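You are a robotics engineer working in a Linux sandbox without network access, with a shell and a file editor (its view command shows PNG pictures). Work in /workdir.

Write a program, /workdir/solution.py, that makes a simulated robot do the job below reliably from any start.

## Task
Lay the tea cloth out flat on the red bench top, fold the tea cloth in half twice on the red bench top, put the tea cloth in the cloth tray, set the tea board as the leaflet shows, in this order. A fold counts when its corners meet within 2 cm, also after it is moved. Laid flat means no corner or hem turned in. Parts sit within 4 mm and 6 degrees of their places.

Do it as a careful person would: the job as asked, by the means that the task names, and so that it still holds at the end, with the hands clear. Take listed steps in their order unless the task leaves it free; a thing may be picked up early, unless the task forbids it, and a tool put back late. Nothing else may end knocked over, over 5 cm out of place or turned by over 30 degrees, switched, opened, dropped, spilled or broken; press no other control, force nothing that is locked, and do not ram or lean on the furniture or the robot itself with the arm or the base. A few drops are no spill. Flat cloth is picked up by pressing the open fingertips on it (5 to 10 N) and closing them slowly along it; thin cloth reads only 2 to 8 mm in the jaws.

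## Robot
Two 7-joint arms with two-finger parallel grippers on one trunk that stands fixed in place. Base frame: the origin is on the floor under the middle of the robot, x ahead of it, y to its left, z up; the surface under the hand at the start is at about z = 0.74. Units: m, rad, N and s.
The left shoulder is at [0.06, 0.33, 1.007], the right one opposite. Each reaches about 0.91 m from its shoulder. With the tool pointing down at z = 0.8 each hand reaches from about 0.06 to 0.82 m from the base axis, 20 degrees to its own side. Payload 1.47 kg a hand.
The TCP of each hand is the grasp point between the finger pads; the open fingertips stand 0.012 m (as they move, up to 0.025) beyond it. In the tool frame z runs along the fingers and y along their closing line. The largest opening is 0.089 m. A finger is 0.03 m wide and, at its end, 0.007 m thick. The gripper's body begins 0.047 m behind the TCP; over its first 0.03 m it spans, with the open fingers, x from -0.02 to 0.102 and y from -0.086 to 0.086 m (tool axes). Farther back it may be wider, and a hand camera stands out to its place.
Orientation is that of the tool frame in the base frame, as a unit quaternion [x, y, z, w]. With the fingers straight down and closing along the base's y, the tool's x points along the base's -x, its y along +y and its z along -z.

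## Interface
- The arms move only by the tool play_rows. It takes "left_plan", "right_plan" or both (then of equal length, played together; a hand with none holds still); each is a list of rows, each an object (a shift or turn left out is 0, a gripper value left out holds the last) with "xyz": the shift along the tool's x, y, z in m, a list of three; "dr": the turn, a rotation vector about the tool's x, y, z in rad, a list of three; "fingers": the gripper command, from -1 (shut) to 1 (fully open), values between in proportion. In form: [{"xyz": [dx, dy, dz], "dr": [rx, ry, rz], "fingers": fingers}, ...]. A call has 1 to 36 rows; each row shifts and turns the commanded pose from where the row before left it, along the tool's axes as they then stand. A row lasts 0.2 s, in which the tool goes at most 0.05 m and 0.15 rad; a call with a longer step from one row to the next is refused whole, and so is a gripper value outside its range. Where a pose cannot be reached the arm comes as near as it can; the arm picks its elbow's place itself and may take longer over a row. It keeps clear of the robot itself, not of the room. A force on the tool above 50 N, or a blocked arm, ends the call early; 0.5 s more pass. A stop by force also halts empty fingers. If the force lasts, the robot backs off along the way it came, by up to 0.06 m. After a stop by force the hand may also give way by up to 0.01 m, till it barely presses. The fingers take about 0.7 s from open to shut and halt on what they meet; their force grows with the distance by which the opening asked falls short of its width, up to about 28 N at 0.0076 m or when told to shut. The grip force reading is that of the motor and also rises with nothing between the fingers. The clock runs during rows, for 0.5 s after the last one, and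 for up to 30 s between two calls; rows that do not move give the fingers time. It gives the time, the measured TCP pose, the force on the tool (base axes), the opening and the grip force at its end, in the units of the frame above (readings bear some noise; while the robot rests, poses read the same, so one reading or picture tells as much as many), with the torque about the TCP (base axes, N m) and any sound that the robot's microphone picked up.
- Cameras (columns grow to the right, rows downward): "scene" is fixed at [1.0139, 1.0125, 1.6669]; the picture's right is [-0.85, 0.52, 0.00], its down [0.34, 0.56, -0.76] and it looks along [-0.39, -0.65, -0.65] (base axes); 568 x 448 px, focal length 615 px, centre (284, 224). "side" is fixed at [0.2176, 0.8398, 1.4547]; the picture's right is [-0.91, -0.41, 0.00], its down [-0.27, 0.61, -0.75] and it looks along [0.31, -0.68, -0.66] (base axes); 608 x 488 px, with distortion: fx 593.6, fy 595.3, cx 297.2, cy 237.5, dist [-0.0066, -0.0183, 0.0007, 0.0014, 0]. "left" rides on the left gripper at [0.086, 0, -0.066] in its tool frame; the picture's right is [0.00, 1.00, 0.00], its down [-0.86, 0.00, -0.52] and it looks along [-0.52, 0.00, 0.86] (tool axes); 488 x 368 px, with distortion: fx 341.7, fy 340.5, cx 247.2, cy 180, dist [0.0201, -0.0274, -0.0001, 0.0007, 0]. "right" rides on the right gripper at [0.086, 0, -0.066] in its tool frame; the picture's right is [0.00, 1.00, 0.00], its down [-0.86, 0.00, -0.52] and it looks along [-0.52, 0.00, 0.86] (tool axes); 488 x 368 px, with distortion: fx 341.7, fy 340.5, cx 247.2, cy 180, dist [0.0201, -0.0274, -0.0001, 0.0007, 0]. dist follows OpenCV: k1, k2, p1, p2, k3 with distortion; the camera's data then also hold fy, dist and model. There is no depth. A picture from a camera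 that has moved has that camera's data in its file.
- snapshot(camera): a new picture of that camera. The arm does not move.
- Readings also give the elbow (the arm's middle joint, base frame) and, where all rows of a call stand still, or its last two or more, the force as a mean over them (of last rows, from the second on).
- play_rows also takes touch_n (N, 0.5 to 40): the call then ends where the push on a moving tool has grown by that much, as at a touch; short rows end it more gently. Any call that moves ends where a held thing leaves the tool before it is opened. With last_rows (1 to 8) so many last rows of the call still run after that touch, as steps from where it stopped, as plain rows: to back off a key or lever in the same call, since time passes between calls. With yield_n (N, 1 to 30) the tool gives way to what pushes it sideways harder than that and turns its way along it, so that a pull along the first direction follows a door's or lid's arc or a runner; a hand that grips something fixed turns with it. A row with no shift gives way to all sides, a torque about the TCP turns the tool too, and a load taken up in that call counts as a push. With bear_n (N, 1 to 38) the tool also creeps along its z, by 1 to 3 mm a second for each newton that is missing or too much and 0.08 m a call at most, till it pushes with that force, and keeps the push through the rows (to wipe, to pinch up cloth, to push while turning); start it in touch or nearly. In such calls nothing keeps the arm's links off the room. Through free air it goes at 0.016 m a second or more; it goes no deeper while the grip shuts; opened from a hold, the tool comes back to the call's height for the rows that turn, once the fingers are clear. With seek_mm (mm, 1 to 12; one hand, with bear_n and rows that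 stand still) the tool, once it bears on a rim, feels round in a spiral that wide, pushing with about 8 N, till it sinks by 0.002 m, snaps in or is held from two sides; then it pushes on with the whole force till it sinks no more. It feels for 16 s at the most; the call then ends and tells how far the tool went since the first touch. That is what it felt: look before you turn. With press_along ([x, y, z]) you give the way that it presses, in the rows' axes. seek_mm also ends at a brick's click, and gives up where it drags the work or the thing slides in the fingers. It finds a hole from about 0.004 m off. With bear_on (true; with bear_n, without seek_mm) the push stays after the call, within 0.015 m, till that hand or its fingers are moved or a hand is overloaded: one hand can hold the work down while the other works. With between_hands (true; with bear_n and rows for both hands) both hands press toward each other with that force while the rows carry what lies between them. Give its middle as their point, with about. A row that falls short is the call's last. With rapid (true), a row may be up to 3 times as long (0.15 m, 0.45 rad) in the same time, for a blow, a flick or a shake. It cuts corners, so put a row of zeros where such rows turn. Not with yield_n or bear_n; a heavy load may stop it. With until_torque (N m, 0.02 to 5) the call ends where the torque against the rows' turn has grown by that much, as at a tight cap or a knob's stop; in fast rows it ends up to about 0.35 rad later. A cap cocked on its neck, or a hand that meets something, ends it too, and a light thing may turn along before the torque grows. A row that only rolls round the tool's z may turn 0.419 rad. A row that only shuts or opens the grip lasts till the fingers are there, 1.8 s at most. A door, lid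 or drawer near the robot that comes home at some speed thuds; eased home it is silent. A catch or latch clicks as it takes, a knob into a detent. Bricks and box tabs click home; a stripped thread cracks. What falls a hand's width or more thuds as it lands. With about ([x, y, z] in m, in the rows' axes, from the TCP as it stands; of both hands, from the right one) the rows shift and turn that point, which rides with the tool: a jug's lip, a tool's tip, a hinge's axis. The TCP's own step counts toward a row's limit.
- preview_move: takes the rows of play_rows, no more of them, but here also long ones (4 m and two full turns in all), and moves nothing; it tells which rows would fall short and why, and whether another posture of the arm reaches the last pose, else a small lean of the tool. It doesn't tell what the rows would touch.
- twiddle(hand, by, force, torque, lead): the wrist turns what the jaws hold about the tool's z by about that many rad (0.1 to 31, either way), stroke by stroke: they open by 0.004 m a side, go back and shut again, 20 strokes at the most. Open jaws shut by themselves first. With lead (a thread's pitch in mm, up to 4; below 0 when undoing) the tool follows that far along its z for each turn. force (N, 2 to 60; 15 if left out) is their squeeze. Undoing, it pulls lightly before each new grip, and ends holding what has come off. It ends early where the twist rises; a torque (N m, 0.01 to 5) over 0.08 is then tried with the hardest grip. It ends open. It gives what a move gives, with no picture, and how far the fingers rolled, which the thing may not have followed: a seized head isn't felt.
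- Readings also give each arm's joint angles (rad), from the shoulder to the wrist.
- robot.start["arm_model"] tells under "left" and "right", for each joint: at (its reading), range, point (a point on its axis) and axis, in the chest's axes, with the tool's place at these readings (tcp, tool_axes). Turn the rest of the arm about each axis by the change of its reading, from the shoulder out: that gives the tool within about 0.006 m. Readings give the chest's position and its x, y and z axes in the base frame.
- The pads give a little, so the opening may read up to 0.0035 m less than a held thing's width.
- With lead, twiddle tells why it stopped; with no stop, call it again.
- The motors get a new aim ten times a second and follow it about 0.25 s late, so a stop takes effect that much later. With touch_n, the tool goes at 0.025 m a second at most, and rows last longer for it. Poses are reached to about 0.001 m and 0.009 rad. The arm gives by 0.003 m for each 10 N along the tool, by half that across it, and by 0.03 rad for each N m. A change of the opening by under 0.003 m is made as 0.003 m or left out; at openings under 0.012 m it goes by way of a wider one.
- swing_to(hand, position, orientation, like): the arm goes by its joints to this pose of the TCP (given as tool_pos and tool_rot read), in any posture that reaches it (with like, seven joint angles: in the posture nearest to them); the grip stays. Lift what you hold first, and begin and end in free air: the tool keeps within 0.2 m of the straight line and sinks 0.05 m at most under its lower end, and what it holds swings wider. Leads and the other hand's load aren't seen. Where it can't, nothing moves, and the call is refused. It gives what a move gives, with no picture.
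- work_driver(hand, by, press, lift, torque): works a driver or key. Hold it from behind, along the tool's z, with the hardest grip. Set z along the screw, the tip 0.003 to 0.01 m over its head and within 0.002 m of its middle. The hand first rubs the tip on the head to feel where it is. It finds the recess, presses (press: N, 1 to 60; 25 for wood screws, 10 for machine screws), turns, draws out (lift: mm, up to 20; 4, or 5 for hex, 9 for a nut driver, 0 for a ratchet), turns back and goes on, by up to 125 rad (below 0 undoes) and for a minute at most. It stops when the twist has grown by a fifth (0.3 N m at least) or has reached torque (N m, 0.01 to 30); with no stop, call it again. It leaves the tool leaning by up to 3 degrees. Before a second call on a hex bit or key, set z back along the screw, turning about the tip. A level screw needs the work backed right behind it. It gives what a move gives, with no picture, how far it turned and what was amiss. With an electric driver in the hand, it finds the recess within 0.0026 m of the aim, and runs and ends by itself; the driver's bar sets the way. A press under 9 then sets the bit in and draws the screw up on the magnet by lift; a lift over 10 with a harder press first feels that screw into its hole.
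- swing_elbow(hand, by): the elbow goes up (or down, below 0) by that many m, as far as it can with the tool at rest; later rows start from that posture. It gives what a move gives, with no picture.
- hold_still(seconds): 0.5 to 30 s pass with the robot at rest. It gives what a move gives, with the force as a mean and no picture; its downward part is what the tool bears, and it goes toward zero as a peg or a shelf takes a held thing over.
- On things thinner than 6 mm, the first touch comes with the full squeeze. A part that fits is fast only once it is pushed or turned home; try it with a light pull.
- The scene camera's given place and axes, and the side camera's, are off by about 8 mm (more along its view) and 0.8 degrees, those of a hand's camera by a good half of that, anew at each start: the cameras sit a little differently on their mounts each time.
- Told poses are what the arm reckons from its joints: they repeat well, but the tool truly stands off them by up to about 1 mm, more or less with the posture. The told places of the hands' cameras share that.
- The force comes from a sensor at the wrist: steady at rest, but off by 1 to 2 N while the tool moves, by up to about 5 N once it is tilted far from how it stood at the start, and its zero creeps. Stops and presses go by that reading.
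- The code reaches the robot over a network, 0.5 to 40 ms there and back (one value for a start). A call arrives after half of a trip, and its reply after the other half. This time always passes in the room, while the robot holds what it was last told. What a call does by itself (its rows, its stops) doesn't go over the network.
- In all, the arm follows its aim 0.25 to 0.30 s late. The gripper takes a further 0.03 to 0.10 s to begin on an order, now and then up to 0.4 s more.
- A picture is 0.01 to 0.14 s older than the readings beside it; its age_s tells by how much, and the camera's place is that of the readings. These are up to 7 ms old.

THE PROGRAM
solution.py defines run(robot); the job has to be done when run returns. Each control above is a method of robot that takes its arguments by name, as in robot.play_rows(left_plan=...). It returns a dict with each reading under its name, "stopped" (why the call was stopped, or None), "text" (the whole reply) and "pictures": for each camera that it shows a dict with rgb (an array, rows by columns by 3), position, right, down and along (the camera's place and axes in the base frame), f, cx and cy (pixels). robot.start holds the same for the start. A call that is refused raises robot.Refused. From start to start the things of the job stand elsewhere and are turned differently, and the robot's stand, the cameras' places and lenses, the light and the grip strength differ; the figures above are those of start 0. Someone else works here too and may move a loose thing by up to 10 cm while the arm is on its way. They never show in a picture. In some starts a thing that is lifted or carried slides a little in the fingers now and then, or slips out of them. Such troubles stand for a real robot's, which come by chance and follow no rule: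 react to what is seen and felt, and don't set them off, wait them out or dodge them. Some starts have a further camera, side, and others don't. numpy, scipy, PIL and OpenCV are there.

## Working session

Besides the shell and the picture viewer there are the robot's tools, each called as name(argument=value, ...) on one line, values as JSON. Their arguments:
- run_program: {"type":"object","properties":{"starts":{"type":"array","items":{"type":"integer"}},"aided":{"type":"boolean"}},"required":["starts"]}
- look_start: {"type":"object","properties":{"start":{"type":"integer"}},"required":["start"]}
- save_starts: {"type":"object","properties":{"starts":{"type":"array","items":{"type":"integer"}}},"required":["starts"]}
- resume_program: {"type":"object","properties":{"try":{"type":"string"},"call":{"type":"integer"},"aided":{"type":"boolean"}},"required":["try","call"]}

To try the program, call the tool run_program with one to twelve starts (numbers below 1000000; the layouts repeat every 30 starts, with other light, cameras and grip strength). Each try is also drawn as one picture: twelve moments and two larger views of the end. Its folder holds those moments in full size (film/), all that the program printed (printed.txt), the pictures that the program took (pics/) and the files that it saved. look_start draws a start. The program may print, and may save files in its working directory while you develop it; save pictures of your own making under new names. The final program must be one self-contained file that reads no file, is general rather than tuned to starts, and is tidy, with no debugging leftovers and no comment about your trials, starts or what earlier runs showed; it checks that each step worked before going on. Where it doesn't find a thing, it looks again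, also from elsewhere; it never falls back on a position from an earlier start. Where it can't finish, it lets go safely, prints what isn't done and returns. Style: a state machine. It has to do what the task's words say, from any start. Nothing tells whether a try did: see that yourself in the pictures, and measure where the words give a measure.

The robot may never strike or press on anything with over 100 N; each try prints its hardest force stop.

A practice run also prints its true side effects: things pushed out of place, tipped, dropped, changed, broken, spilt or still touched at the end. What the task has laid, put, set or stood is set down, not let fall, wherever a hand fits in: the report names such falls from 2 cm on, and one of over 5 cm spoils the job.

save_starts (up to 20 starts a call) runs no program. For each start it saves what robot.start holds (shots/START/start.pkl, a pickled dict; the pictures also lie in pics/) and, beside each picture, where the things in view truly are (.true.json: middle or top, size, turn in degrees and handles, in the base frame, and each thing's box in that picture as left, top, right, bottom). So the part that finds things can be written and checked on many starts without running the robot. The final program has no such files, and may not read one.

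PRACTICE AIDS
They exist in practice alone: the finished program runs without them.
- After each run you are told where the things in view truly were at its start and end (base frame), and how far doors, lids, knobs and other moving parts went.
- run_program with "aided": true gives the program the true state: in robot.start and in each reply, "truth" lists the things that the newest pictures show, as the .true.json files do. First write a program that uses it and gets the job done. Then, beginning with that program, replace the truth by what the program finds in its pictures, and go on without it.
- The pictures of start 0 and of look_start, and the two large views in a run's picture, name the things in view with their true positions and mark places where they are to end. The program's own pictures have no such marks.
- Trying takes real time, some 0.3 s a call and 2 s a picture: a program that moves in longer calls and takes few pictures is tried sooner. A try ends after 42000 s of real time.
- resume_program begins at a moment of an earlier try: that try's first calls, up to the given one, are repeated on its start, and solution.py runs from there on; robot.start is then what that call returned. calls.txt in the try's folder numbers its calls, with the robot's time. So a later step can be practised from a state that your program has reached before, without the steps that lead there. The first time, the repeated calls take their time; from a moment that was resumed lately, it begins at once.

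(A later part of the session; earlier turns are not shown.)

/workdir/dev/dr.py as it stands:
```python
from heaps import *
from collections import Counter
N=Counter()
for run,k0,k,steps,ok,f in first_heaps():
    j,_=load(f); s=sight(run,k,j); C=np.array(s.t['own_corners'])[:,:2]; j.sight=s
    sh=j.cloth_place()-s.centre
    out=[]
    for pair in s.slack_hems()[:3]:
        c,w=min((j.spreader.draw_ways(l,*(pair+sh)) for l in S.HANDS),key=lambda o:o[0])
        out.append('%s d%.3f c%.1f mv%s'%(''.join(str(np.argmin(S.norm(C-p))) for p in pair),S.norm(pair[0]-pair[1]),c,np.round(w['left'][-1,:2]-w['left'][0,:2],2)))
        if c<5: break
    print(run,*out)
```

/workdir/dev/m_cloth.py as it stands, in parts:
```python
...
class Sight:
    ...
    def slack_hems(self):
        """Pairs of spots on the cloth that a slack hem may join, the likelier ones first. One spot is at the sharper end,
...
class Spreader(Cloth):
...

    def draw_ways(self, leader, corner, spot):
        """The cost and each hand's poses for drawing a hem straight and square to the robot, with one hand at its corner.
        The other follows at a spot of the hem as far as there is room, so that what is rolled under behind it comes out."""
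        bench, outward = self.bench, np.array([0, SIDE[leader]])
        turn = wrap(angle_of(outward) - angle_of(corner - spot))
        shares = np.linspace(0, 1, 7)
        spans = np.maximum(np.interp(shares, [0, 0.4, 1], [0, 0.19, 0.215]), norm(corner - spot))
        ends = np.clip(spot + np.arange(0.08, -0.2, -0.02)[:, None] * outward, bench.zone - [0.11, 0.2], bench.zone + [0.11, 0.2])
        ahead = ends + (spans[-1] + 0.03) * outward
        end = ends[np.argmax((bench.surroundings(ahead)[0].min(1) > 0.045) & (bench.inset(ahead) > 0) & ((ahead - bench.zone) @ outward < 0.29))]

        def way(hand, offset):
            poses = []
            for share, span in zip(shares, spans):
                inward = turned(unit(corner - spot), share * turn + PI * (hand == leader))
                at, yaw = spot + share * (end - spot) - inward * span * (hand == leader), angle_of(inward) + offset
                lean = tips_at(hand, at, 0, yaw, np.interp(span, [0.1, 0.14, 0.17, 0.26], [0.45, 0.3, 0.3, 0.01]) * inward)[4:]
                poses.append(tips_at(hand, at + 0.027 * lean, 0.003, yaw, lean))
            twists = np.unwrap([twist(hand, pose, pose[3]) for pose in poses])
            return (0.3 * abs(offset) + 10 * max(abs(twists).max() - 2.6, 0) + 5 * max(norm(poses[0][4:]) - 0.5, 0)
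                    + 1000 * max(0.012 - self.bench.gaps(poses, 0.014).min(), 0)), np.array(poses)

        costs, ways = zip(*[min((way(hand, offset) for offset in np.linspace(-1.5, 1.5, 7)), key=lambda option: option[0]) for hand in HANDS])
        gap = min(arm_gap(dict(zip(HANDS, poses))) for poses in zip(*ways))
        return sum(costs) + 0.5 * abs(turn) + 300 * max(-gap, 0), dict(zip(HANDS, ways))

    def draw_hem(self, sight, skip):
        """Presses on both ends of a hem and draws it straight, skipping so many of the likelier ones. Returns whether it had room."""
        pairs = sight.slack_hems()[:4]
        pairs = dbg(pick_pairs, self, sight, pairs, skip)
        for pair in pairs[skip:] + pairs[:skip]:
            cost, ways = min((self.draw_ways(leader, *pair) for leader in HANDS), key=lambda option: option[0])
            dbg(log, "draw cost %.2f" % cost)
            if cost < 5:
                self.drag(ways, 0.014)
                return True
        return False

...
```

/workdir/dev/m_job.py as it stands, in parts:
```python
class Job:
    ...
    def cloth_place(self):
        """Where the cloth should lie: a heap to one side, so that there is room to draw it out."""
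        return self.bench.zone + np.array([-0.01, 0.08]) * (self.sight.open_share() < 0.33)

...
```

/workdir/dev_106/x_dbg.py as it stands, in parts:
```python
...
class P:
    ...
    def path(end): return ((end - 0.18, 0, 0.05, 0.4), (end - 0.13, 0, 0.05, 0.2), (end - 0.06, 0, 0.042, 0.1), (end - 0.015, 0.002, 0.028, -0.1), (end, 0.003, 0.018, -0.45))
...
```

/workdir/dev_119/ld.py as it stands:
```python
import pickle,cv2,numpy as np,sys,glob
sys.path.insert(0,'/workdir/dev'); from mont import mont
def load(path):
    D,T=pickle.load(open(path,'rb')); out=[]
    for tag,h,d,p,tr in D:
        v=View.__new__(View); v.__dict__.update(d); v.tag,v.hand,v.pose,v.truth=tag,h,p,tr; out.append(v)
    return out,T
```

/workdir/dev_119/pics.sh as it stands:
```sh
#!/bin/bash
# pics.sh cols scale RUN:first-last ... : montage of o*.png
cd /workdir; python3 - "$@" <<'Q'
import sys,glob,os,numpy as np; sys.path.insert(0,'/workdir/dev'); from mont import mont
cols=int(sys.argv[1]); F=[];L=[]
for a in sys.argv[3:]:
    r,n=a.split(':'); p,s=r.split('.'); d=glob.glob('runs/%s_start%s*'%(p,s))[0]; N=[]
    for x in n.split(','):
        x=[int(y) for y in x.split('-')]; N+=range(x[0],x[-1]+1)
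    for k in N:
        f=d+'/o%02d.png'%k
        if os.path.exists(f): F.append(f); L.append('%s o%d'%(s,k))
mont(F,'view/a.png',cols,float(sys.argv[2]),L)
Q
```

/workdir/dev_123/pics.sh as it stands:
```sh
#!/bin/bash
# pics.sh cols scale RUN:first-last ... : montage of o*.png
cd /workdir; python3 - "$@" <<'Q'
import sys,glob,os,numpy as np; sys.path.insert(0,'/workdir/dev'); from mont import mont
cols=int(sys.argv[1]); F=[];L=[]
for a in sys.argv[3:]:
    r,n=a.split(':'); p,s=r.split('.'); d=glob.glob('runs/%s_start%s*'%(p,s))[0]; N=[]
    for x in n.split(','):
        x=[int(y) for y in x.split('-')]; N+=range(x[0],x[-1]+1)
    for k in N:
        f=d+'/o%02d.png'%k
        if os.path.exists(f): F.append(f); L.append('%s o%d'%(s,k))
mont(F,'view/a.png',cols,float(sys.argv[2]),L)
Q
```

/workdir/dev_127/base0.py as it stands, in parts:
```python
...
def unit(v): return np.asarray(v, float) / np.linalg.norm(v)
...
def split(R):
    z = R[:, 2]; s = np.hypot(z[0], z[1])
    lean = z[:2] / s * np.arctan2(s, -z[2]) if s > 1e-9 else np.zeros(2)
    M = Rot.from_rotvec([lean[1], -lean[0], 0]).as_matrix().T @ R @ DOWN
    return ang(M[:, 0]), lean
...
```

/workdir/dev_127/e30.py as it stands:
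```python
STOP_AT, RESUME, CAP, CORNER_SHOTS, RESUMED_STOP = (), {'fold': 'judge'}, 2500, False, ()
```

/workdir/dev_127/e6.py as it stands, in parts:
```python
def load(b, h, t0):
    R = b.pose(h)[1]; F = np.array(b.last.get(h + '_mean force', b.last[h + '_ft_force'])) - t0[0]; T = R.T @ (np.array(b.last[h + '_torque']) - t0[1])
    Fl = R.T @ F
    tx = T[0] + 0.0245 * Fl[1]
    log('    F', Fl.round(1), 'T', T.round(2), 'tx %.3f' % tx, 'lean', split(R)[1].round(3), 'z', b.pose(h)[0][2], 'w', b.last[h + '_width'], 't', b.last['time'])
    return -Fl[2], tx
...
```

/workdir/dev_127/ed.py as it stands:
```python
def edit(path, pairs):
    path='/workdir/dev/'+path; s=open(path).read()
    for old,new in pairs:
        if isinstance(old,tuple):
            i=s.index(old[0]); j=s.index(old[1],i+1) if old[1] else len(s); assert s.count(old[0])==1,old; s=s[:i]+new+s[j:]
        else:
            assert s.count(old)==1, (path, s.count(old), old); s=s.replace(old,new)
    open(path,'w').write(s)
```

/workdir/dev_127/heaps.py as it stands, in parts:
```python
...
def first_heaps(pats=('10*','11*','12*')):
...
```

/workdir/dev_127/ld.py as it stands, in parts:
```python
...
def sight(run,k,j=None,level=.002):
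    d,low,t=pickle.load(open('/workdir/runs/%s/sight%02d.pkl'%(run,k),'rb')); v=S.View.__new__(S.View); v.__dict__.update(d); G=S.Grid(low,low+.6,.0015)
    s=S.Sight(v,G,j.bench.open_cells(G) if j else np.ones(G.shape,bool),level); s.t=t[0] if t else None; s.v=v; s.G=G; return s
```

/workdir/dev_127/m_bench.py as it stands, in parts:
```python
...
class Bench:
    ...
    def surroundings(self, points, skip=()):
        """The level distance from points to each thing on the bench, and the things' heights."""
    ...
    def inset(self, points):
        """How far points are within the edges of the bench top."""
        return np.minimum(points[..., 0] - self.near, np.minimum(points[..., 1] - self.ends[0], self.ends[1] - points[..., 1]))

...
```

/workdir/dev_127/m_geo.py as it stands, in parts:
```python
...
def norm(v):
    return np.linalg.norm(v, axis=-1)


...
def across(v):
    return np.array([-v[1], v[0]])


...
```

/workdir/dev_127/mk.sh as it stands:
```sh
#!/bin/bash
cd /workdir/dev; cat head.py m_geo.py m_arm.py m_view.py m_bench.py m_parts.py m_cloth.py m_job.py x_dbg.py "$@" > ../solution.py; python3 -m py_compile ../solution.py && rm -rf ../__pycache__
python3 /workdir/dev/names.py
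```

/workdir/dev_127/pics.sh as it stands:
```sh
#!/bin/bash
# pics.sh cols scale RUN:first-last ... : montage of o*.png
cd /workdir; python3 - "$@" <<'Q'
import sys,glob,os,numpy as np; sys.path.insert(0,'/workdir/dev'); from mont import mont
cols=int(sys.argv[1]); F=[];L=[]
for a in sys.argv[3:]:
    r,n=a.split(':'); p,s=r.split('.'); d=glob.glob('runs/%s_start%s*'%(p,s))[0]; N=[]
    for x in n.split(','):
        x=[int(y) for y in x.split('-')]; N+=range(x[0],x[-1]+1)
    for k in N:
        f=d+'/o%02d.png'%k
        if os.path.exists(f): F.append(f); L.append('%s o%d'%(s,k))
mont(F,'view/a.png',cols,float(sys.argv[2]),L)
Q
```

```bash
cd /workdir/dev; cat > dr2.py <<'E'
from heaps import *
np.set_printoptions(precision=3,suppress=True,linewidth=200)
for run,k0,k,steps,ok,f in first_heaps():
    if run[-3:] not in '393 390 389 388 377 371 361 351 350 347 328'.split(): continue
    j,_=load(f); s=sight(run,k,j); j.sight=s; b=j.bench
    pair=s.slack_hems()[0]+j.cloth_place()-s.centre; a=pair[1]-[0,.08+.245]
    d=b.surroundings(a)[0]
    print(run,pair[1]-b.zone,a-b.zone,'room %.3f'%d.min(),d.argmin(),len(d),'inset %.3f'%b.inset(a))
E
python3 dr2.py
```

```text
clock 03:16:37
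124_start393 [0.025 0.04 ] [ 0.025 -0.285] room 0.281 3 44 inset -0.065
124_start390 [0.07  0.088] [ 0.07  -0.237] room 0.023 0 16 inset 0.270
124_start389 [0.068 0.073] [ 0.068 -0.252] room 0.013 7 28 inset 0.263
124_start388 [0.054 0.047] [ 0.054 -0.278] room 0.018 1 33 inset 0.264
124_start377 [0.055 0.057] [ 0.055 -0.268] room 0.032 4 22 inset 0.255
123_start371 [0.061 0.085] [ 0.061 -0.24 ] room 0.016 5 16 inset 0.175
123_start361 [0.058 0.067] [ 0.058 -0.258] room 0.026 1 27 inset 0.157
123_start351 [0.084 0.019] [ 0.084 -0.306] room 0.020 0 49 inset 0.154
123_start350 [0.066 0.061] [ 0.066 -0.264] room -0.010 0 28 inset 0.206
123_start347 [0.054 0.057] [ 0.054 -0.268] room 0.032 5 16 inset 0.254
100_start328 [0.058 0.051] [ 0.058 -0.274] room 0.012 3 52 inset 0.263
```

```bash
cd /workdir/dev; cat > /tmp/p.py <<'E'
import sys; sys.path.insert(0,'/workdir/dev')
from ed import edit
edit('m_cloth.py',[
(("        ends = np.clip(spot + np.arange(0.08","\n        def way(hand, offset):"),'''        ends = bench.zone + np.mgrid[-0.11:0.12:0.02, -0.2:0.21:0.02].reshape(2, -1).T
        ahead = ends + (spans[-1] + 0.03) * outward
        free = (bench.surroundings(ahead)[0].min(1) > 0.04) & (bench.inset(ahead) > 0) & ((ahead - bench.zone) @ outward < 0.29)
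        end = ends[np.argmin(norm((ends - spot - 0.07 * outward - 0.02 * unit(corner - spot)) * [0.7, 1]) + ~free)]
'''),
])
E
python3 /tmp/p.py; ./mk.sh e30.py; python3 dr.py | head -25 | cut -c10-; cat > e47.py <<'E'
STOP_AT, RESUME, CAP, CORNER_SHOTS, RESUMED_STOP = ('fold', 'tow'), {'fold': 'judge'}, 750, False, ()
E
./mk.sh e47.py; cd ..; python3 dev/mock3.py -q 107 120 121 | tail -5
```

```text
16:48
397 23 d0.109 c0.9 mv[-0.01 -0.08]
393 23 d0.105 c0.9 mv[-0.01 -0.  ]
390 23 d0.151 c0.8 mv[-0.04 -0.07]
389 23 d0.105 c0.6 mv[-0.04 -0.09]
388 23 d0.136 c2.1 mv[-0.02 -0.07]
387 23 d0.151 c0.8 mv[-0.02 -0.08]
386 03 d0.147 c13.1 mv[-0.01 -0.05] 23 d0.112 c0.5 mv[-0.02 -0.08]
385 23 d0.143 c0.8 mv[-0.01 -0.08]
384 23 d0.110 c1.1 mv[0.1  0.14]
378 23 d0.110 c0.6 mv[-0.02 -0.09]
377 23 d0.133 c3.4 mv[-0.02 -0.08]
374 23 d0.102 c0.7 mv[-0.01 -0.09]
371 23 d0.130 c0.5 mv[-0.05 -0.06]
367 03 d0.203 c1.4 mv[0.17 0.17]
365 23 d0.149 c0.9 mv[-0.01 -0.08]
361 23 d0.133 c0.9 mv[-0.03 -0.07]
353 23 d0.134 c0.9 mv[-0.02 -0.07]
352 23 d0.149 c0.8 mv[-0.01 -0.08]
351 23 d0.187 c0.6 mv[-0.03 -0.06]
350 23 d0.148 c0.9 mv[-0.05 -0.06]
349 20 d0.224 c0.0 mv[0.02 0.01]
348 23 d0.109 c0.6 mv[-0.02 -0.09]
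347 23 d0.132 c3.2 mv[-0.02 -0.08]
346 23 d0.187 c1.0 mv[-0.01 -0.09]
zone [.525 .   ] near .325 far .82 parts 8
120 calls 129 time 201 cpu 8 Counter({'clear': 6, 'judge': 2, 'wake': 1, 'shake_out': 1})
== 121
zone [.48 .  ] near .275 far .8 parts 8
121 calls 161 time 257 cpu 10 Counter({'clear': 8, 'judge': 2, 'wake': 1, 'shake_out': 1})
```

```bash
cd /workdir/dev; cat > /tmp/p.py <<'E'
import sys; sys.path.insert(0,'/workdir/dev')
from ed import edit
edit('m_cloth.py',[
("def draw_ways(self, leader, corner, spot):","def draw_ways(self, leader, corner, spot, body):"),
("        shares = np.linspace(0, 1, 7)\n","        front = across(outward) * np.sign(across(corner - spot) @ (spot - body))\n        wanted = spot + 0.07 * outward + front * max((corner - spot) @ front, -0.015)\n        shares = np.linspace(0, 1, 7)\n"),
("(ends - spot - 0.07 * outward - 0.02 * unit(corner - spot))","(ends - wanted)"),
("self.draw_ways(leader, *pair)","self.draw_ways(leader, *pair, sight.centre)"),
("        return sum(costs) + 0.5 * abs(turn) + 300","        return sum(costs) + 0.5 * abs(turn) + (front[0] < 0) + 300"),
])
E
python3 /tmp/p.py; sed -i 's/\*(pair+sh))/*(pair+sh),s.centre+sh)/' dr.py; ./mk.sh e47.py; python3 dr.py | head -12 | cut -c10-; cd ..; python3 dev/mock3.py -q 107 | tail -1
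```

```text
22:02
397 23 d0.109 c0.9 mv[-0.01 -0.06]
393 23 d0.105 c0.9 mv[-0.01 -0.  ]
390 23 d0.151 c0.8 mv[-0.04 -0.07]
389 23 d0.105 c0.9 mv[-0.04 -0.07]
388 23 d0.136 c2.1 mv[-0.02 -0.07]
387 23 d0.151 c0.8 mv[-0.02 -0.08]
386 03 d0.147 c14.6 mv[-0.11 -0.07] 23 d0.112 c0.5 mv[-0.02 -0.06]
385 23 d0.143 c0.8 mv[-0.01 -0.08]
384 23 d0.110 c2.1 mv[0.1  0.14]
378 23 d0.110 c0.6 mv[-0.02 -0.07]
377 23 d0.133 c3.4 mv[-0.02 -0.08]
107 calls 111 time 170 cpu 7 Counter({'clear': 5, 'judge': 2, 'wake': 1, 'shake_out': 1})
```

run_program(starts=[374,377,378,384,390,393,397,347,348,352,365,386], aided=true)

```text
start 374: the program ran to its end; ended at 365 s after 211 calls; force stops 0; side effects: none; picture: runs/128_start374/film.png
truly, at the start (base frame, m): tea cloth middle [0.569, 0.057, 0.759], its own corners [[0.524, 0.139, 0.746], [0.523, 0.045, 0.741], [0.541, -0.043, 0.741], [0.64, 0.071, 0.742]], 22% lying open; red bench top top [0.675, 0.08, 0.74], turned -90.0 degrees; tray top [0.577, 0.357, 0.745], turned -85.0 degrees; tea board middle [0.371, 0.356, 0.751], turned -89.0 degrees; brewing pot middle [0.425, -0.395, 0.771], turned 86.0 degrees; leaf caddy middle [0.507, -0.144, 0.772], turned 62.0 degrees; tasting cup middle [0.363, -0.001, 0.759], turned 176.0 degrees; tasting cup middle [0.504, -0.27, 0.759], turned -63.0 degrees; tasting cup middle [0.403, -0.206, 0.759], turned -165.0 degrees; tasting cup middle [0.58, -0.346, 0.759], turned -46.0 degrees; tea strainer middle [0.677, -0.164, 0.762], turned 114.0 degrees; pot lid middle [0.378, -0.302, 0.755], turned 66.0 degrees; cloth tray middle [0.577, 0.357, 0.749], turned -85.0 degrees; leaflet middle [0.883, -0.037, 0.873], turned -102.0 degrees
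truly, at the end (base frame, m): tea cloth middle [0.499, 0.003, 0.746], its own corners [[0.351, 0.144, 0.744], [0.383, -0.141, 0.746], [0.643, -0.098, 0.741], [0.609, 0.025, 0.743]], 75% lying open; red bench top top [0.675, 0.08, 0.74], turned -90.0 degrees; tray top [0.577, 0.357, 0.745], turned -85.0 degrees; tea board middle [0.371, 0.356, 0.751], turned -89.0 degrees; brewing pot middle [0.425, -0.395, 0.771], turned 86.0 degrees; leaf caddy middle [0.716, -0.339, 0.772], turned 38.0 degrees; tasting cup middle [0.361, 0.561, 0.759], turned -100.0 degrees; tasting cup middle [0.517, -0.438, 0.759], turned -85.0 degrees; tasting cup middle [0.357, -0.478, 0.759], turned 153.0 degrees; tasting cup middle [0.58, -0.346, 0.759], turned -46.0 degrees; tea strainer middle [0.637, -0.278, 0.762], turned 82.0 degrees; pot lid middle [0.336, -0.378, 0.755], turned 51.0 degrees; cloth tray middle [0.577, 0.357, 0.749], turned -85.0 degrees

start 377: the program ran to its end; ended at 457 s after 257 calls; force stops 0; side effects: none; picture: runs/128_start377/film.png
truly, at the start (base frame, m): tea cloth middle [0.639, -0.038, 0.757], its own corners [[0.628, 0.06, 0.744], [0.582, -0.018, 0.741], [0.562, -0.111, 0.741], [0.726, -0.059, 0.742]], 25% lying open; red bench top top [0.725, 0.03, 0.74], turned -90.0 degrees; tray top [0.741, 0.363, 0.745], turned -68.0 degrees; tea board middle [0.452, 0.388, 0.751], turned -84.0 degrees; brewing pot middle [0.426, -0.268, 0.771], turned -46.0 degrees; leaf caddy middle [0.632, -0.284, 0.772], turned -25.0 degrees; tasting cup middle [0.408, 0.042, 0.759], turned -174.0 degrees; tasting cup middle [0.751, -0.375, 0.759], turned 174.0 degrees; tasting cup middle [0.415, -0.125, 0.759], turned 65.0 degrees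; tasting cup middle [0.552, -0.166, 0.759], turned 52.0 degrees; tea strainer middle [0.56, -0.495, 0.762], turned -150.0 degrees; pot lid middle [0.383, -0.402, 0.755], turned -79.0 degrees
truly, at the end (base frame, m): tea cloth middle [0.553, 0.026, 0.742], its own corners [[0.409, 0.177, 0.744], [0.404, -0.117, 0.741], [0.694, -0.119, 0.741], [0.704, 0.17, 0.743]], 99% lying open; red bench top top [0.725, 0.03, 0.74], turned -90.0 degrees; tray top [0.741, 0.363, 0.745], turned -68.0 degrees; tea board middle [0.452, 0.388, 0.751], turned -84.0 degrees; brewing pot middle [0.482, -0.38, 0.771], turned -62.0 degrees; leaf caddy middle [0.632, -0.284, 0.772], turned -25.0 degrees; tasting cup middle [0.379, 0.579, 0.759], turned -104.0 degrees; tasting cup middle [0.751, -0.375, 0.759], turned 174.0 degrees; tasting cup middle [0.578, 0.519, 0.759], turned 137.0 degrees; tasting cup middle [0.579, -0.36, 0.759], turned 19.0 degrees; tea strainer middle [0.56, -0.495, 0.762], turned -150.0 degrees; pot lid middle [0.383, -0.402, 0.755], turned -79.0 degrees
clear: the grip on the cup is not right

start 378: the program ran to its end; ended at 438 s after 253 calls; force stops 0; side effects: none; picture: runs/128_start378/film.png
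truly, at the start (base frame, m): tea cloth middle [0.653, -0.095, 0.758], its own corners [[0.606, -0.007, 0.745], [0.605, -0.104, 0.741], [0.617, -0.183, 0.741], [0.734, -0.077, 0.741]], 24% lying open; red bench top top [0.775, -0.12, 0.74], turned -90.0 degrees; tray top [0.72, 0.224, 0.745], turned -90.0 degrees; tea board middle [0.502, 0.312, 0.751], turned -92.0 degrees; brewing pot middle [0.762, -0.308, 0.771], turned -55.0 degrees; leaf caddy middle [0.434, -0.11, 0.772], turned -61.0 degrees; tasting cup middle [0.676, -0.392, 0.759], turned -34.0 degrees; tasting cup middle [0.453, -0.191, 0.759], turned -135.0 degrees; tasting cup middle [0.584, -0.52, 0.759], turned -33.0 degrees; tasting cup middle [0.528, -0.336, 0.759], turned 133.0 degrees; tea strainer middle [0.451, -0.302, 0.762], turned -5.0 degrees; pot lid middle [0.66, -0.287, 0.755], turned 129.0 degrees; cloth tray middle [0.72, 0.224, 0.749], turned -90.0 degrees
truly, at the end (base frame, m): tea cloth middle [0.575, -0.076, 0.745], its own corners [[0.424, -0.012, 0.741], [0.448, -0.215, 0.741], [0.711, -0.206, 0.741], [0.691, 0.016, 0.741]], 74% lying open; red bench top top [0.775, -0.12, 0.74], turned -90.0 degrees; tray top [0.72, 0.224, 0.745], turned -90.0 degrees; tea board middle [0.502, 0.312, 0.751], turned -92.0 degrees; brewing pot middle [0.805, -0.396, 0.771], turned -56.0 degrees; leaf caddy middle [0.658, 0.44, 0.772], turned -1.0 degrees; tasting cup middle [0.676, -0.392, 0.759], turned -34.0 degrees; tasting cup middle [0.438, 0.52, 0.759], turned -55.0 degrees; tasting cup middle [0.584, -0.52, 0.759], turned -33.0 degrees; tasting cup middle [0.528, -0.463, 0.759], turned 119.0 degrees; tea strainer middle [0.448, -0.462, 0.762], turned -29.0 degrees; pot lid middle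 [0.708, -0.482, 0.755], turned 112.0 degrees
clear: the grip on the pot is not right

start 384: the program ran to its end; ended at 313 s after 179 calls; force stops 0; side effects: none; picture: runs/128_start384/film.png
truly, at the start (base frame, m): tea cloth middle [0.564, 0.074, 0.756], its own corners [[0.572, 0.166, 0.745], [0.509, 0.107, 0.742], [0.489, 0.039, 0.751], [0.618, 0.04, 0.741]], 25% lying open; red bench top top [0.675, 0.08, 0.74], turned -90.0 degrees; tray top [0.604, 0.427, 0.745], turned -98.0 degrees; tea board middle [0.38, 0.402, 0.751], turned -89.0 degrees; brewing pot middle [0.358, -0.353, 0.771], turned -105.0 degrees; leaf caddy middle [0.76, -0.22, 0.772], turned 23.0 degrees; tasting cup middle [0.332, 0.196, 0.759], turned 97.0 degrees; tasting cup middle [0.605, -0.215, 0.759], turned 14.0 degrees; tasting cup middle [0.357, 0.045, 0.759], turned -95.0 degrees; tasting cup middle [0.635, -0.443, 0.759], turned -17.0 degrees; tea strainer middle [0.478, -0.196, 0.762], turned -110.0 degrees; pot lid middle [0.369, -0.26, 0.755], turned 165.0 degrees; cloth tray middle [0.604, 0.427, 0.749], turned -98.0 degrees
truly, at the end (base frame, m): tea cloth middle [0.501, 0.059, 0.746], its own corners [[0.352, 0.11, 0.752], [0.368, -0.053, 0.742], [0.633, -0.057, 0.741], [0.618, 0.153, 0.741]], 61% lying open; red bench top top [0.675, 0.08, 0.74], turned -90.0 degrees; tray top [0.604, 0.427, 0.745], turned -98.0 degrees; tea board middle [0.38, 0.402, 0.751], turned -89.0 degrees; brewing pot middle [0.358, -0.353, 0.771], turned -105.0 degrees; leaf caddy middle [0.76, -0.22, 0.772], turned 23.0 degrees; tasting cup middle [0.34, 0.599, 0.759], turned 167.0 degrees; tasting cup middle [0.605, -0.215, 0.759], turned 14.0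 degrees; tasting cup middle [0.44, 0.64, 0.759], turned -12.0 degrees; tasting cup middle [0.635, -0.443, 0.759], turned -17.0 degrees; tea strainer middle [0.565, -0.319, 0.762], turned -127.0 degrees; pot lid middle [0.465, -0.319, 0.755], turned 153.0 degrees; cloth tray middle [0.604, 0.427, 0.749], turned -98.0 degrees

start 390: the program ran to its end; ended at 615 s after 315 calls; force stops 0; side effects: none; picture: runs/128_start390/film.png
truly, at the start (base frame, m): tea cloth middle [0.613, 0.03, 0.757], its own corners [[0.593, 0.125, 0.745], [0.565, 0.027, 0.741], [0.568, -0.066, 0.741], [0.719, 0.053, 0.741]], 29% lying open; red bench top top [0.725, 0.03, 0.74], turned -90.0 degrees; tray top [0.667, 0.33, 0.745], turned -78.0 degrees; tea board middle [0.428, 0.399, 0.751], turned -85.0 degrees; brewing pot middle [0.789, -0.32, 0.771], turned -50.0 degrees; leaf caddy middle [0.468, -0.125, 0.772], turned -96.0 degrees; tasting cup middle [0.495, -0.243, 0.759], turned -28.0 degrees; tasting cup middle [0.338, -0.113, 0.759], turned 161.0 degrees; tasting cup middle [0.583, -0.18, 0.759], turned -25.0 degrees; tasting cup middle [0.595, -0.495, 0.759], turned -45.0 degrees; tea strainer middle [0.736, -0.121, 0.762], turned 23.0 degrees; pot lid middle [0.415, -0.363, 0.755], turned -73.0 degrees; cloth tray middle [0.667, 0.33, 0.749], turned -78.0 degrees
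truly, at the end (base frame, m): tea cloth middle [0.587, -0.011, 0.742], its own corners [[0.718, 0.152, 0.745], [0.425, 0.109, 0.743], [0.47, -0.18, 0.741], [0.688, -0.129, 0.742]], 92% lying open; red bench top top [0.725, 0.03, 0.74], turned -90.0 degrees; tray top [0.667, 0.33, 0.745], turned -78.0 degrees; tea board middle [0.428, 0.399, 0.751], turned -85.0 degrees; brewing pot middle [0.789, -0.32, 0.771], turned -50.0 degrees; leaf caddy middle [0.515, -0.38, 0.772], turned -130.0 degrees; tasting cup middle [0.575, -0.281, 0.759], turned -31.0 degrees; tasting cup middle [0.558, 0.539, 0.759], turned -119.0 degrees; tasting cup middle [0.635, -0.36, 0.759], turned -40.0 degrees; tasting cup middle [0.595, -0.495, 0.759], turned -45.0 degrees; tea strainer middle [0.697, -0.281, 0.762], turned 9.0 degrees; pot lid middle [0.415, -0.363, 0.755], turned -73.0 degrees

start 393: the program ran to its end; ended at 555 s after 307 calls; force stops 0; side effects: none; picture: runs/128_start393/film.png
truly, at the start (base frame, m): tea cloth middle [0.581, 0.277, 0.766], its own corners [[0.568, 0.375, 0.744], [0.535, 0.293, 0.751], [0.517, 0.187, 0.741], [0.652, 0.271, 0.741]], 21% lying open; red bench top top [0.675, 0.28, 0.74], turned -90.0 degrees; tray top [0.723, 0.614, 0.745], turned -78.0 degrees; tea board middle [0.407, 0.604, 0.751], turned -90.0 degrees; brewing pot middle [0.487, 0.114, 0.771], turned -87.0 degrees; leaf caddy middle [0.696, -0.099, 0.772], turned -10.0 degrees; tasting cup middle [0.35, -0.161, 0.759], turned -19.0 degrees; tasting cup middle [0.388, -0.045, 0.759], turned 15.0 degrees; tasting cup middle [0.557, -0.007, 0.759], turned 154.0 degrees; tasting cup middle [0.513, -0.114, 0.759], turned -148.0 degrees; tea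 strainer middle [0.603, -0.194, 0.762], turned 83.0 degrees; pot lid middle [0.392, 0.145, 0.755], turned -109.0 degrees; leaflet middle [0.752, 0.214, 0.873], turned -91.0 degrees
truly, at the end (base frame, m): tea cloth middle [0.482, -0.121, 0.745], its own corners [[0.346, -0.042, 0.741], [0.331, -0.225, 0.741], [0.614, -0.272, 0.741], [0.597, -0.041, 0.741]], 74% lying open; red bench top top [0.675, 0.28, 0.74], turned -90.0 degrees; tray top [0.723, 0.614, 0.745], turned -78.0 degrees; tea board middle [0.407, 0.604, 0.751], turned -90.0 degrees; brewing pot middle [0.359, 0.241, 0.771], turned -77.0 degrees; leaf caddy middle [0.723, -0.119, 0.772], turned -14.0 degrees; tasting cup middle [0.724, -0.219, 0.759], turned -27.0 degrees; tasting cup middle [0.723, -0.321, 0.759], turned -27.0 degrees; tasting cup middle [0.339, 0.421, 0.759], turned 171.0 degrees; tasting cup middle [0.54, 0.78, 0.759], turned -62.0 degrees; tea strainer middle [0.38, 0.34, 0.762], turned 131.0 degrees; pot lid middle [0.341, 0.139, 0.755], turned -113.0 degrees
clear: the grip on the strainer is not right

start 397: the program ran to its end; ended at 716 s after 411 calls; force stops 1, the hardest at 56 N; side effects: none; picture: runs/128_start397/film.png
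truly, at the start (base frame, m): tea cloth middle [0.622, 0.405, 0.758], its own corners [[0.636, 0.487, 0.746], [0.574, 0.431, 0.743], [0.559, 0.336, 0.741], [0.704, 0.379, 0.741]], 22% lying open; red bench top top [0.725, 0.38, 0.74], turned -90.0 degrees; tray top [0.678, 0.738, 0.745], turned -79.0 degrees; tea board middle [0.45, 0.727, 0.751], turned -90.0 degrees; brewing pot middle [0.664, 0.238, 0.771], turned -24.0 degrees; leaf caddy middle [0.517, 0.163, 0.772], turned 164.0 degrees; tasting cup middle [0.624, 0.001, 0.759], turned 120.0 degrees; tasting cup middle [0.41, 0.315, 0.759], turned 118.0 degrees; tasting cup middle [0.536, 0.042, 0.759], turned 52.0 degrees; tasting cup middle [0.451, -0.056, 0.759], turned 16.0 degrees; tea strainer middle [0.667, 0.098, 0.762], turned -138.0 degrees; pot lid middle [0.532, -0.077, 0.755], turned -9.0 degrees
truly, at the end (base frame, m): tea cloth middle [0.52, -0.021, 0.742], its own corners [[0.365, 0.104, 0.744], [0.388, -0.176, 0.741], [0.661, -0.15, 0.741], [0.617, 0.036, 0.741]], 87% lying open; red bench top top [0.725, 0.38, 0.74], turned -90.0 degrees; tray top [0.678, 0.738, 0.745], turned -79.0 degrees; tea board middle [0.45, 0.727, 0.751], turned -90.0 degrees; brewing pot middle [0.422, 0.463, 0.768], turned 13.0 degrees; leaf caddy middle [0.376, 0.407, 0.772], turned -143.0 degrees; tasting cup middle [0.515, 0.457, 0.758], turned -72.0 degrees; tasting cup middle [0.41, 0.315, 0.759], turned 118.0 degrees; tasting cup middle [0.619, 0.561, 0.759], turned 117.0 degrees; tasting cup middle [0.379, 0.92, 0.759], turned 122.0 degrees; tea strainer middle [0.531, 0.526, 0.762], turned -93.0 degrees; pot lid middle [0.479, 0.4, 0.755], turned 41.0 degrees
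clear: a move was stopped: stopped in row 8 (left hand): the force on the tool passed its limit at 56 N (the readings are from after the stop); the commanded pose is now the measured one

start 347: the program ran to its end; ended at 589 s after 313 calls; force stops 0; side effects: none; picture: runs/128_start347/film.png
truly, at the start (base frame, m): tea cloth middle [0.639, -0.038, 0.757], its own corners [[0.628, 0.06, 0.744], [0.582, -0.018, 0.741], [0.562, -0.111, 0.741], [0.726, -0.059, 0.742]], 25% lying open; red bench top top [0.725, 0.03, 0.74], turned -90.0 degrees; tray top [0.741, 0.363, 0.745], turned -68.0 degrees; tea board middle [0.452, 0.388, 0.751], turned -84.0 degrees; brewing pot middle [0.426, -0.268, 0.771], turned -46.0 degrees; leaf caddy middle [0.632, -0.284, 0.772], turned -25.0 degrees; tasting cup middle [0.408, 0.042, 0.759], turned -174.0 degrees; tasting cup middle [0.751, -0.375, 0.759], turned 174.0 degrees; tasting cup middle [0.415, -0.125, 0.759], turned 65.0 degrees; tasting cup middle [0.552, -0.166, 0.759], turned 52.0 degrees; tea strainer middle [0.56, -0.495, 0.762], turned -150.0 degrees; pot lid middle [0.383, -0.402, 0.755], turned -79.0 degrees
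truly, at the end (base frame, m): tea cloth middle [0.564, -0.012, 0.741], its own corners [[0.406, 0.127, 0.745], [0.425, -0.165, 0.741], [0.72, -0.151, 0.741], [0.7, 0.142, 0.741]], 100% lying open; red bench top top [0.725, 0.03, 0.74], turned -90.0 degrees; tray top [0.741, 0.363, 0.745], turned -68.0 degrees; tea board middle [0.452, 0.388, 0.751], turned -84.0 degrees; brewing pot middle [0.482, -0.38, 0.771], turned -63.0 degrees; leaf caddy middle [0.632, -0.284, 0.772], turned -25.0 degrees; tasting cup middle [0.579, 0.52, 0.759], turned -115.0 degrees; tasting cup middle [0.751, -0.375, 0.759], turned 174.0 degrees; tasting cup middle [0.38, 0.581, 0.759], turned 149.0 degrees; tasting cup middle [0.582, -0.361, 0.759], turned 20.0 degrees; tea strainer middle [0.56, -0.495, 0.762], turned -150.0 degrees; pot lid middle [0.383, -0.402, 0.755], turned -79.0 degrees
clear: the grip on the cup is not right

start 348: the program ran to its end; ended at 514 s after 267 calls; force stops 0; side effects: none; picture: runs/128_start348/film.png
truly, at the start (base frame, m): tea cloth middle [0.653, -0.095, 0.758], its own corners [[0.606, -0.007, 0.745], [0.605, -0.104, 0.741], [0.617, -0.183, 0.741], [0.734, -0.077, 0.741]], 24% lying open; red bench top top [0.775, -0.12, 0.74], turned -90.0 degrees; tray top [0.72, 0.224, 0.745], turned -90.0 degrees; tea board middle [0.502, 0.312, 0.751], turned -92.0 degrees; brewing pot middle [0.762, -0.308, 0.771], turned -55.0 degrees; leaf caddy middle [0.434, -0.11, 0.772], turned -61.0 degrees; tasting cup middle [0.676, -0.392, 0.759], turned -34.0 degrees; tasting cup middle [0.453, -0.191, 0.759], turned -135.0 degrees; tasting cup middle [0.584, -0.52, 0.759], turned -33.0 degrees; tasting cup middle [0.528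, -0.336, 0.759], turned 133.0 degrees; tea strainer middle [0.451, -0.302, 0.762], turned -5.0 degrees; pot lid middle [0.66, -0.287, 0.755], turned 129.0 degrees; cloth tray middle [0.72, 0.224, 0.749], turned -90.0 degrees
truly, at the end (base frame, m): tea cloth middle [0.552, -0.088, 0.742], its own corners [[0.397, 0.043, 0.745], [0.414, -0.243, 0.741], [0.698, -0.221, 0.741], [0.668, 0.024, 0.741]], 94% lying open; red bench top top [0.775, -0.12, 0.74], turned -90.0 degrees; tray top [0.72, 0.224, 0.745], turned -90.0 degrees; tea board middle [0.502, 0.312, 0.751], turned -92.0 degrees; brewing pot middle [0.738, -0.46, 0.771], turned -67.0 degrees; leaf caddy middle [0.659, 0.441, 0.772], turned -1.0 degrees; tasting cup middle [0.676, -0.392, 0.759], turned -34.0 degrees; tasting cup middle [0.46, 0.521, 0.759], turned -56.0 degrees; tasting cup middle [0.584, -0.52, 0.759], turned -33.0 degrees; tasting cup middle [0.636, -0.46, 0.759], turned 146.0 degrees; tea strainer middle [0.439, -0.539, 0.762], turned -38.0 degrees; pot lid middle [0.496, -0.458, 0.755], turned 108.0 degrees

start 352: the program ran to its end; ended at 521 s after 274 calls; force stops 0; side effects: none; picture: runs/128_start352/film.png
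truly, at the start (base frame, m): tea cloth middle [0.526, 0.188, 0.759], its own corners [[0.487, 0.269, 0.749], [0.472, 0.179, 0.741], [0.472, 0.111, 0.741], [0.598, 0.196, 0.743]], 24% lying open; red bench top top [0.675, 0.18, 0.74], turned -90.0 degrees; tray top [0.673, 0.527, 0.745], turned -121.0 degrees; tea board middle [0.397, 0.424, 0.751], turned -87.0 degrees; brewing pot middle [0.343, -0.074, 0.771], turned -16.0 degrees; leaf caddy middle [0.457, 0.013, 0.772], turned -32.0 degrees; tasting cup middle [0.677, -0.129, 0.759], turned -165.0 degrees; tasting cup middle [0.517, -0.233, 0.759], turned 42.0 degrees; tasting cup middle [0.376, -0.219, 0.759], turned -94.0 degrees; tasting cup middle [0.385, -0.331, 0.759], turned 144.0 degrees; tea strainer middle [0.639, 0.046, 0.762], turned -26.0 degrees; pot lid middle [0.337, 0.123, 0.755], turned 146.0 degrees; cloth tray middle [0.673, 0.527, 0.749], turned -121.0 degrees
truly, at the end (base frame, m): tea cloth middle [0.465, 0.004, 0.741], its own corners [[0.308, 0.142, 0.745], [0.328, -0.149, 0.741], [0.616, -0.135, 0.741], [0.603, 0.16, 0.741]], 99% lying open; red bench top top [0.675, 0.18, 0.74], turned -90.0 degrees; tray top [0.673, 0.527, 0.745], turned -121.0 degrees; tea board middle [0.397, 0.424, 0.751], turned -87.0 degrees; brewing pot middle [0.338, -0.42, 0.771], turned -76.0 degrees; leaf caddy middle [0.419, 0.699, 0.772], turned 54.0 degrees; tasting cup middle [0.739, -0.18, 0.759], turned -169.0 degrees; tasting cup middle [0.578, -0.261, 0.759], turned 38.0 degrees; tasting cup middle [0.479, -0.34, 0.759], turned -115.0 degrees; tasting cup middle [0.385, -0.331, 0.759], turned 144.0 degrees; tea strainer middle [0.479, 0.619, 0.762], turned 35.0 degrees; pot lid middle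 [0.341, 0.621, 0.755], turned -130.0 degrees; cloth tray middle [0.673, 0.527, 0.749], turned -121.0 degrees

start 365: the program ran to its end; ended at 764 s after 379 calls; force stops 0; side effects: none; picture: runs/128_start365/film.png
truly, at the start (base frame, m): tea cloth middle [0.573, 0.291, 0.756], its own corners [[0.555, 0.385, 0.747], [0.529, 0.293, 0.741], [0.51, 0.202, 0.741], [0.673, 0.295, 0.741]], 30% lying open; red bench top top [0.675, 0.28, 0.74], turned -90.0 degrees; tray top [0.64, 0.519, 0.745], turned -81.0 degrees; tea board middle [0.405, 0.591, 0.751], turned -94.0 degrees; brewing pot middle [0.52, 0.038, 0.771], turned -34.0 degrees; leaf caddy middle [0.507, -0.207, 0.772], turned -29.0 degrees; tasting cup middle [0.378, 0.143, 0.759], turned 106.0 degrees; tasting cup middle [0.688, 0.05, 0.759], turned -54.0 degrees; tasting cup middle [0.392, -0.092, 0.759], turned -167.0 degrees; tasting cup middle [0.519, -0.049, 0.759], turned -100.0 degrees; tea strainer middle [0.646, -0.054, 0.762], turned -55.0 degrees; pot lid middle [0.642, 0.194, 0.755], turned -4.0 degrees; cloth tray middle [0.64, 0.519, 0.749], turned -81.0 degrees
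truly, at the end (base frame, m): tea cloth middle [0.47, -0.014, 0.743], its own corners [[0.329, -0.158, 0.745], [0.625, -0.147, 0.741], [0.579, 0.136, 0.747], [0.324, 0.048, 0.741]], 85% lying open; red bench top top [0.675, 0.28, 0.74], turned -90.0 degrees; tray top [0.64, 0.519, 0.745], turned -81.0 degrees; tea board middle [0.405, 0.591, 0.751], turned -94.0 degrees; brewing pot middle [0.734, -0.182, 0.771], turned -65.0 degrees; leaf caddy middle [0.576, -0.288, 0.772], turned -28.0 degrees; tasting cup middle [0.559, 0.72, 0.759], turned 174.0 degrees; tasting cup middle [0.419, 0.28, 0.759], turned -39.0 degrees; tasting cup middle [0.676, -0.281, 0.759], turned 161.0 degrees; tasting cup middle [0.614, -0.359, 0.759], turned -135.0 degrees; tea strainer middle [0.44, 0.38, 0.762], turned -17.0 degrees; pot lid middle [0.34, 0.34, 0.755], turned 35.0 degrees; cloth tray middle [0.64, 0.519, 0.749], turned -81.0 degrees
lay_anew: a move was stopped: stopped in row 3 (left hand): the held thing left the tool; the commanded pose is now the measured one

start 386: the program ran to its end; ended at 619 s after 349 calls; force stops 0; side effects: none; picture: runs/128_start386/film.png
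truly, at the start (base frame, m): tea cloth middle [0.506, 0.021, 0.76], its own corners [[0.474, 0.107, 0.746], [0.467, 0.01, 0.741], [0.492, -0.084, 0.741], [0.573, 0.053, 0.741]], 19% lying open; red bench top top [0.675, -0.02, 0.74], turned -90.0 degrees; tray top [0.704, 0.314, 0.745], turned -92.0 degrees; tea board middle [0.396, 0.25, 0.751], turned -81.0 degrees; brewing pot middle [0.436, -0.248, 0.771], turned 36.0 degrees; leaf caddy middle [0.429, -0.158, 0.772], turned 171.0 degrees; tasting cup middle [0.565, -0.183, 0.759], turned 76.0 degrees; tasting cup middle [0.345, -0.409, 0.759], turned 12.0 degrees; tasting cup middle [0.568, -0.253, 0.759], turned 91.0 degrees; tasting cup middle [0.327, -0.133, 0.759], turned 22.0 degrees; tea strainer middle [0.648, -0.229, 0.762], turned 40.0 degrees; pot lid middle [0.525, -0.391, 0.755], turned -57.0 degrees; cloth tray middle [0.704, 0.314, 0.749], turned -92.0 degrees
truly, at the end (base frame, m): tea cloth middle [0.515, -0.075, 0.742], its own corners [[0.347, 0.052, 0.745], [0.389, -0.238, 0.741], [0.68, -0.2, 0.742], [0.64, 0.089, 0.748]], 99% lying open; red bench top top [0.675, -0.02, 0.74], turned -90.0 degrees; tray top [0.704, 0.314, 0.745], turned -92.0 degrees; tea board middle [0.396, 0.25, 0.751], turned -81.0 degrees; brewing pot middle [0.437, -0.46, 0.771], turned -18.0 degrees; leaf caddy middle [0.499, 0.439, 0.772], turned -122.0 degrees; tasting cup middle [0.557, -0.5, 0.759], turned 41.0 degrees; tasting cup middle [0.336, -0.458, 0.759], turned 4.0 degrees; tasting cup middle [0.677, -0.44, 0.759], turned 17.0 degrees; tasting cup middle [0.34, 0.44, 0.759], turned 103.0 degrees; tea strainer middle [0.737, -0.361, 0.762], turned -112.0 degrees; pot lid middle [0.576, -0.4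, 0.755], turned -58.0 degrees
clear: the grip on the strainer is not right
```

```bash
cd /workdir; cat > dev/sq.sh <<'E'
#!/bin/bash
bash /workdir/dev/seq.sh $1 | sed 's/\[o\([0-9]*\) 0\?\([.0-9]*\)\]/\1:\2/g; s/ b b.*/ b../; s/ *\[.*far [.0-9]* / /'
E
chmod +x dev/sq.sh; dev/sq.sh 128; cat > dev/first.sh <<'E'
#!/bin/bash
# first.sh PREFIX : heap before first draw, after it, after the next step
cd /workdir; A=$(dev/sq.sh $1 | python3 -c "
import sys,re
for l in sys.stdin:
    m=re.search(r'(\d+):[.\d]+ D ',l)
    if m: k=int(m[1]); print('$1.%s:%d-%d'%(l[:3],k,k+${2:-2}))
"); dev/pics.sh ${3:-9} 0.53 $A
E
chmod +x dev/first.sh; dev/first.sh 128
```

```text
347 wall 619  cccc !(grip on the) survey cc 1:.25 sl 2:.27 D 3:.37 A 4:.84 S 5:.93 S 6:.98 S 7:1.0 fold@313
348 wall 535  ccccccc 1:.24 sl 2:.25 D 3:.4 A 4:.88 S 5:.92 S 6:.94 t
352 wall 536  cccccccc 1:.24 sl 2:.32 D 3:.43 A 4:.87 S 5:.94 S 6:.99 fold@274
365 wall 856  ccccccccc 1:.3 sl 2:.32 sl 3:.33 D 4:.41 A !(move was stopped:) 5:.36 D 6:.38 D 7:.54 sl 8:.54 A 9:.86 S 10:.87 A 11:.85 S
374 wall 407  ccccccc 1:.22 sl 2:.24 D 3:.37 A 4:.75 t
377 wall 487  ccc !(grip on the) survey ccc 1:.25 sl 2:.27 D 3:.4 A 4:.86 S 5:.99 fold@257
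378 wall 444  c !(grip on the) survey cccccc 1:.24 sl 2:.27 D 3:.39 A 4:.74 t
384 wall 367  ccccc 1:.25 sl 2:.27 D 3:.39 A 4:.61 t
386 wall 607  ccc !(grip on the) survey ccccccc 1:.19 sl 2:.24 D 3:.37 A 4:.91 S 5:.98 S 6:.99 fold@349
390 wall 723  cccccc 1:.29 sl 2:.31 D 3:.4 A 4:.85 S 5:.89 S 6:.92 S 7:.94 A 8:.86 S 9:.92 t
393 wall 588  cccc !(grip on the) survey cccccc 1:.21 sl 2:.24 D 3:.31 D 4:.38 A 5:.74 t
397 wall 702  cccc !(move was stopped:) survey cccc shift_heap survey cc 2:.27 sl 3:.28 D 4:.4 A 5:.88 S 6:.87 t
```

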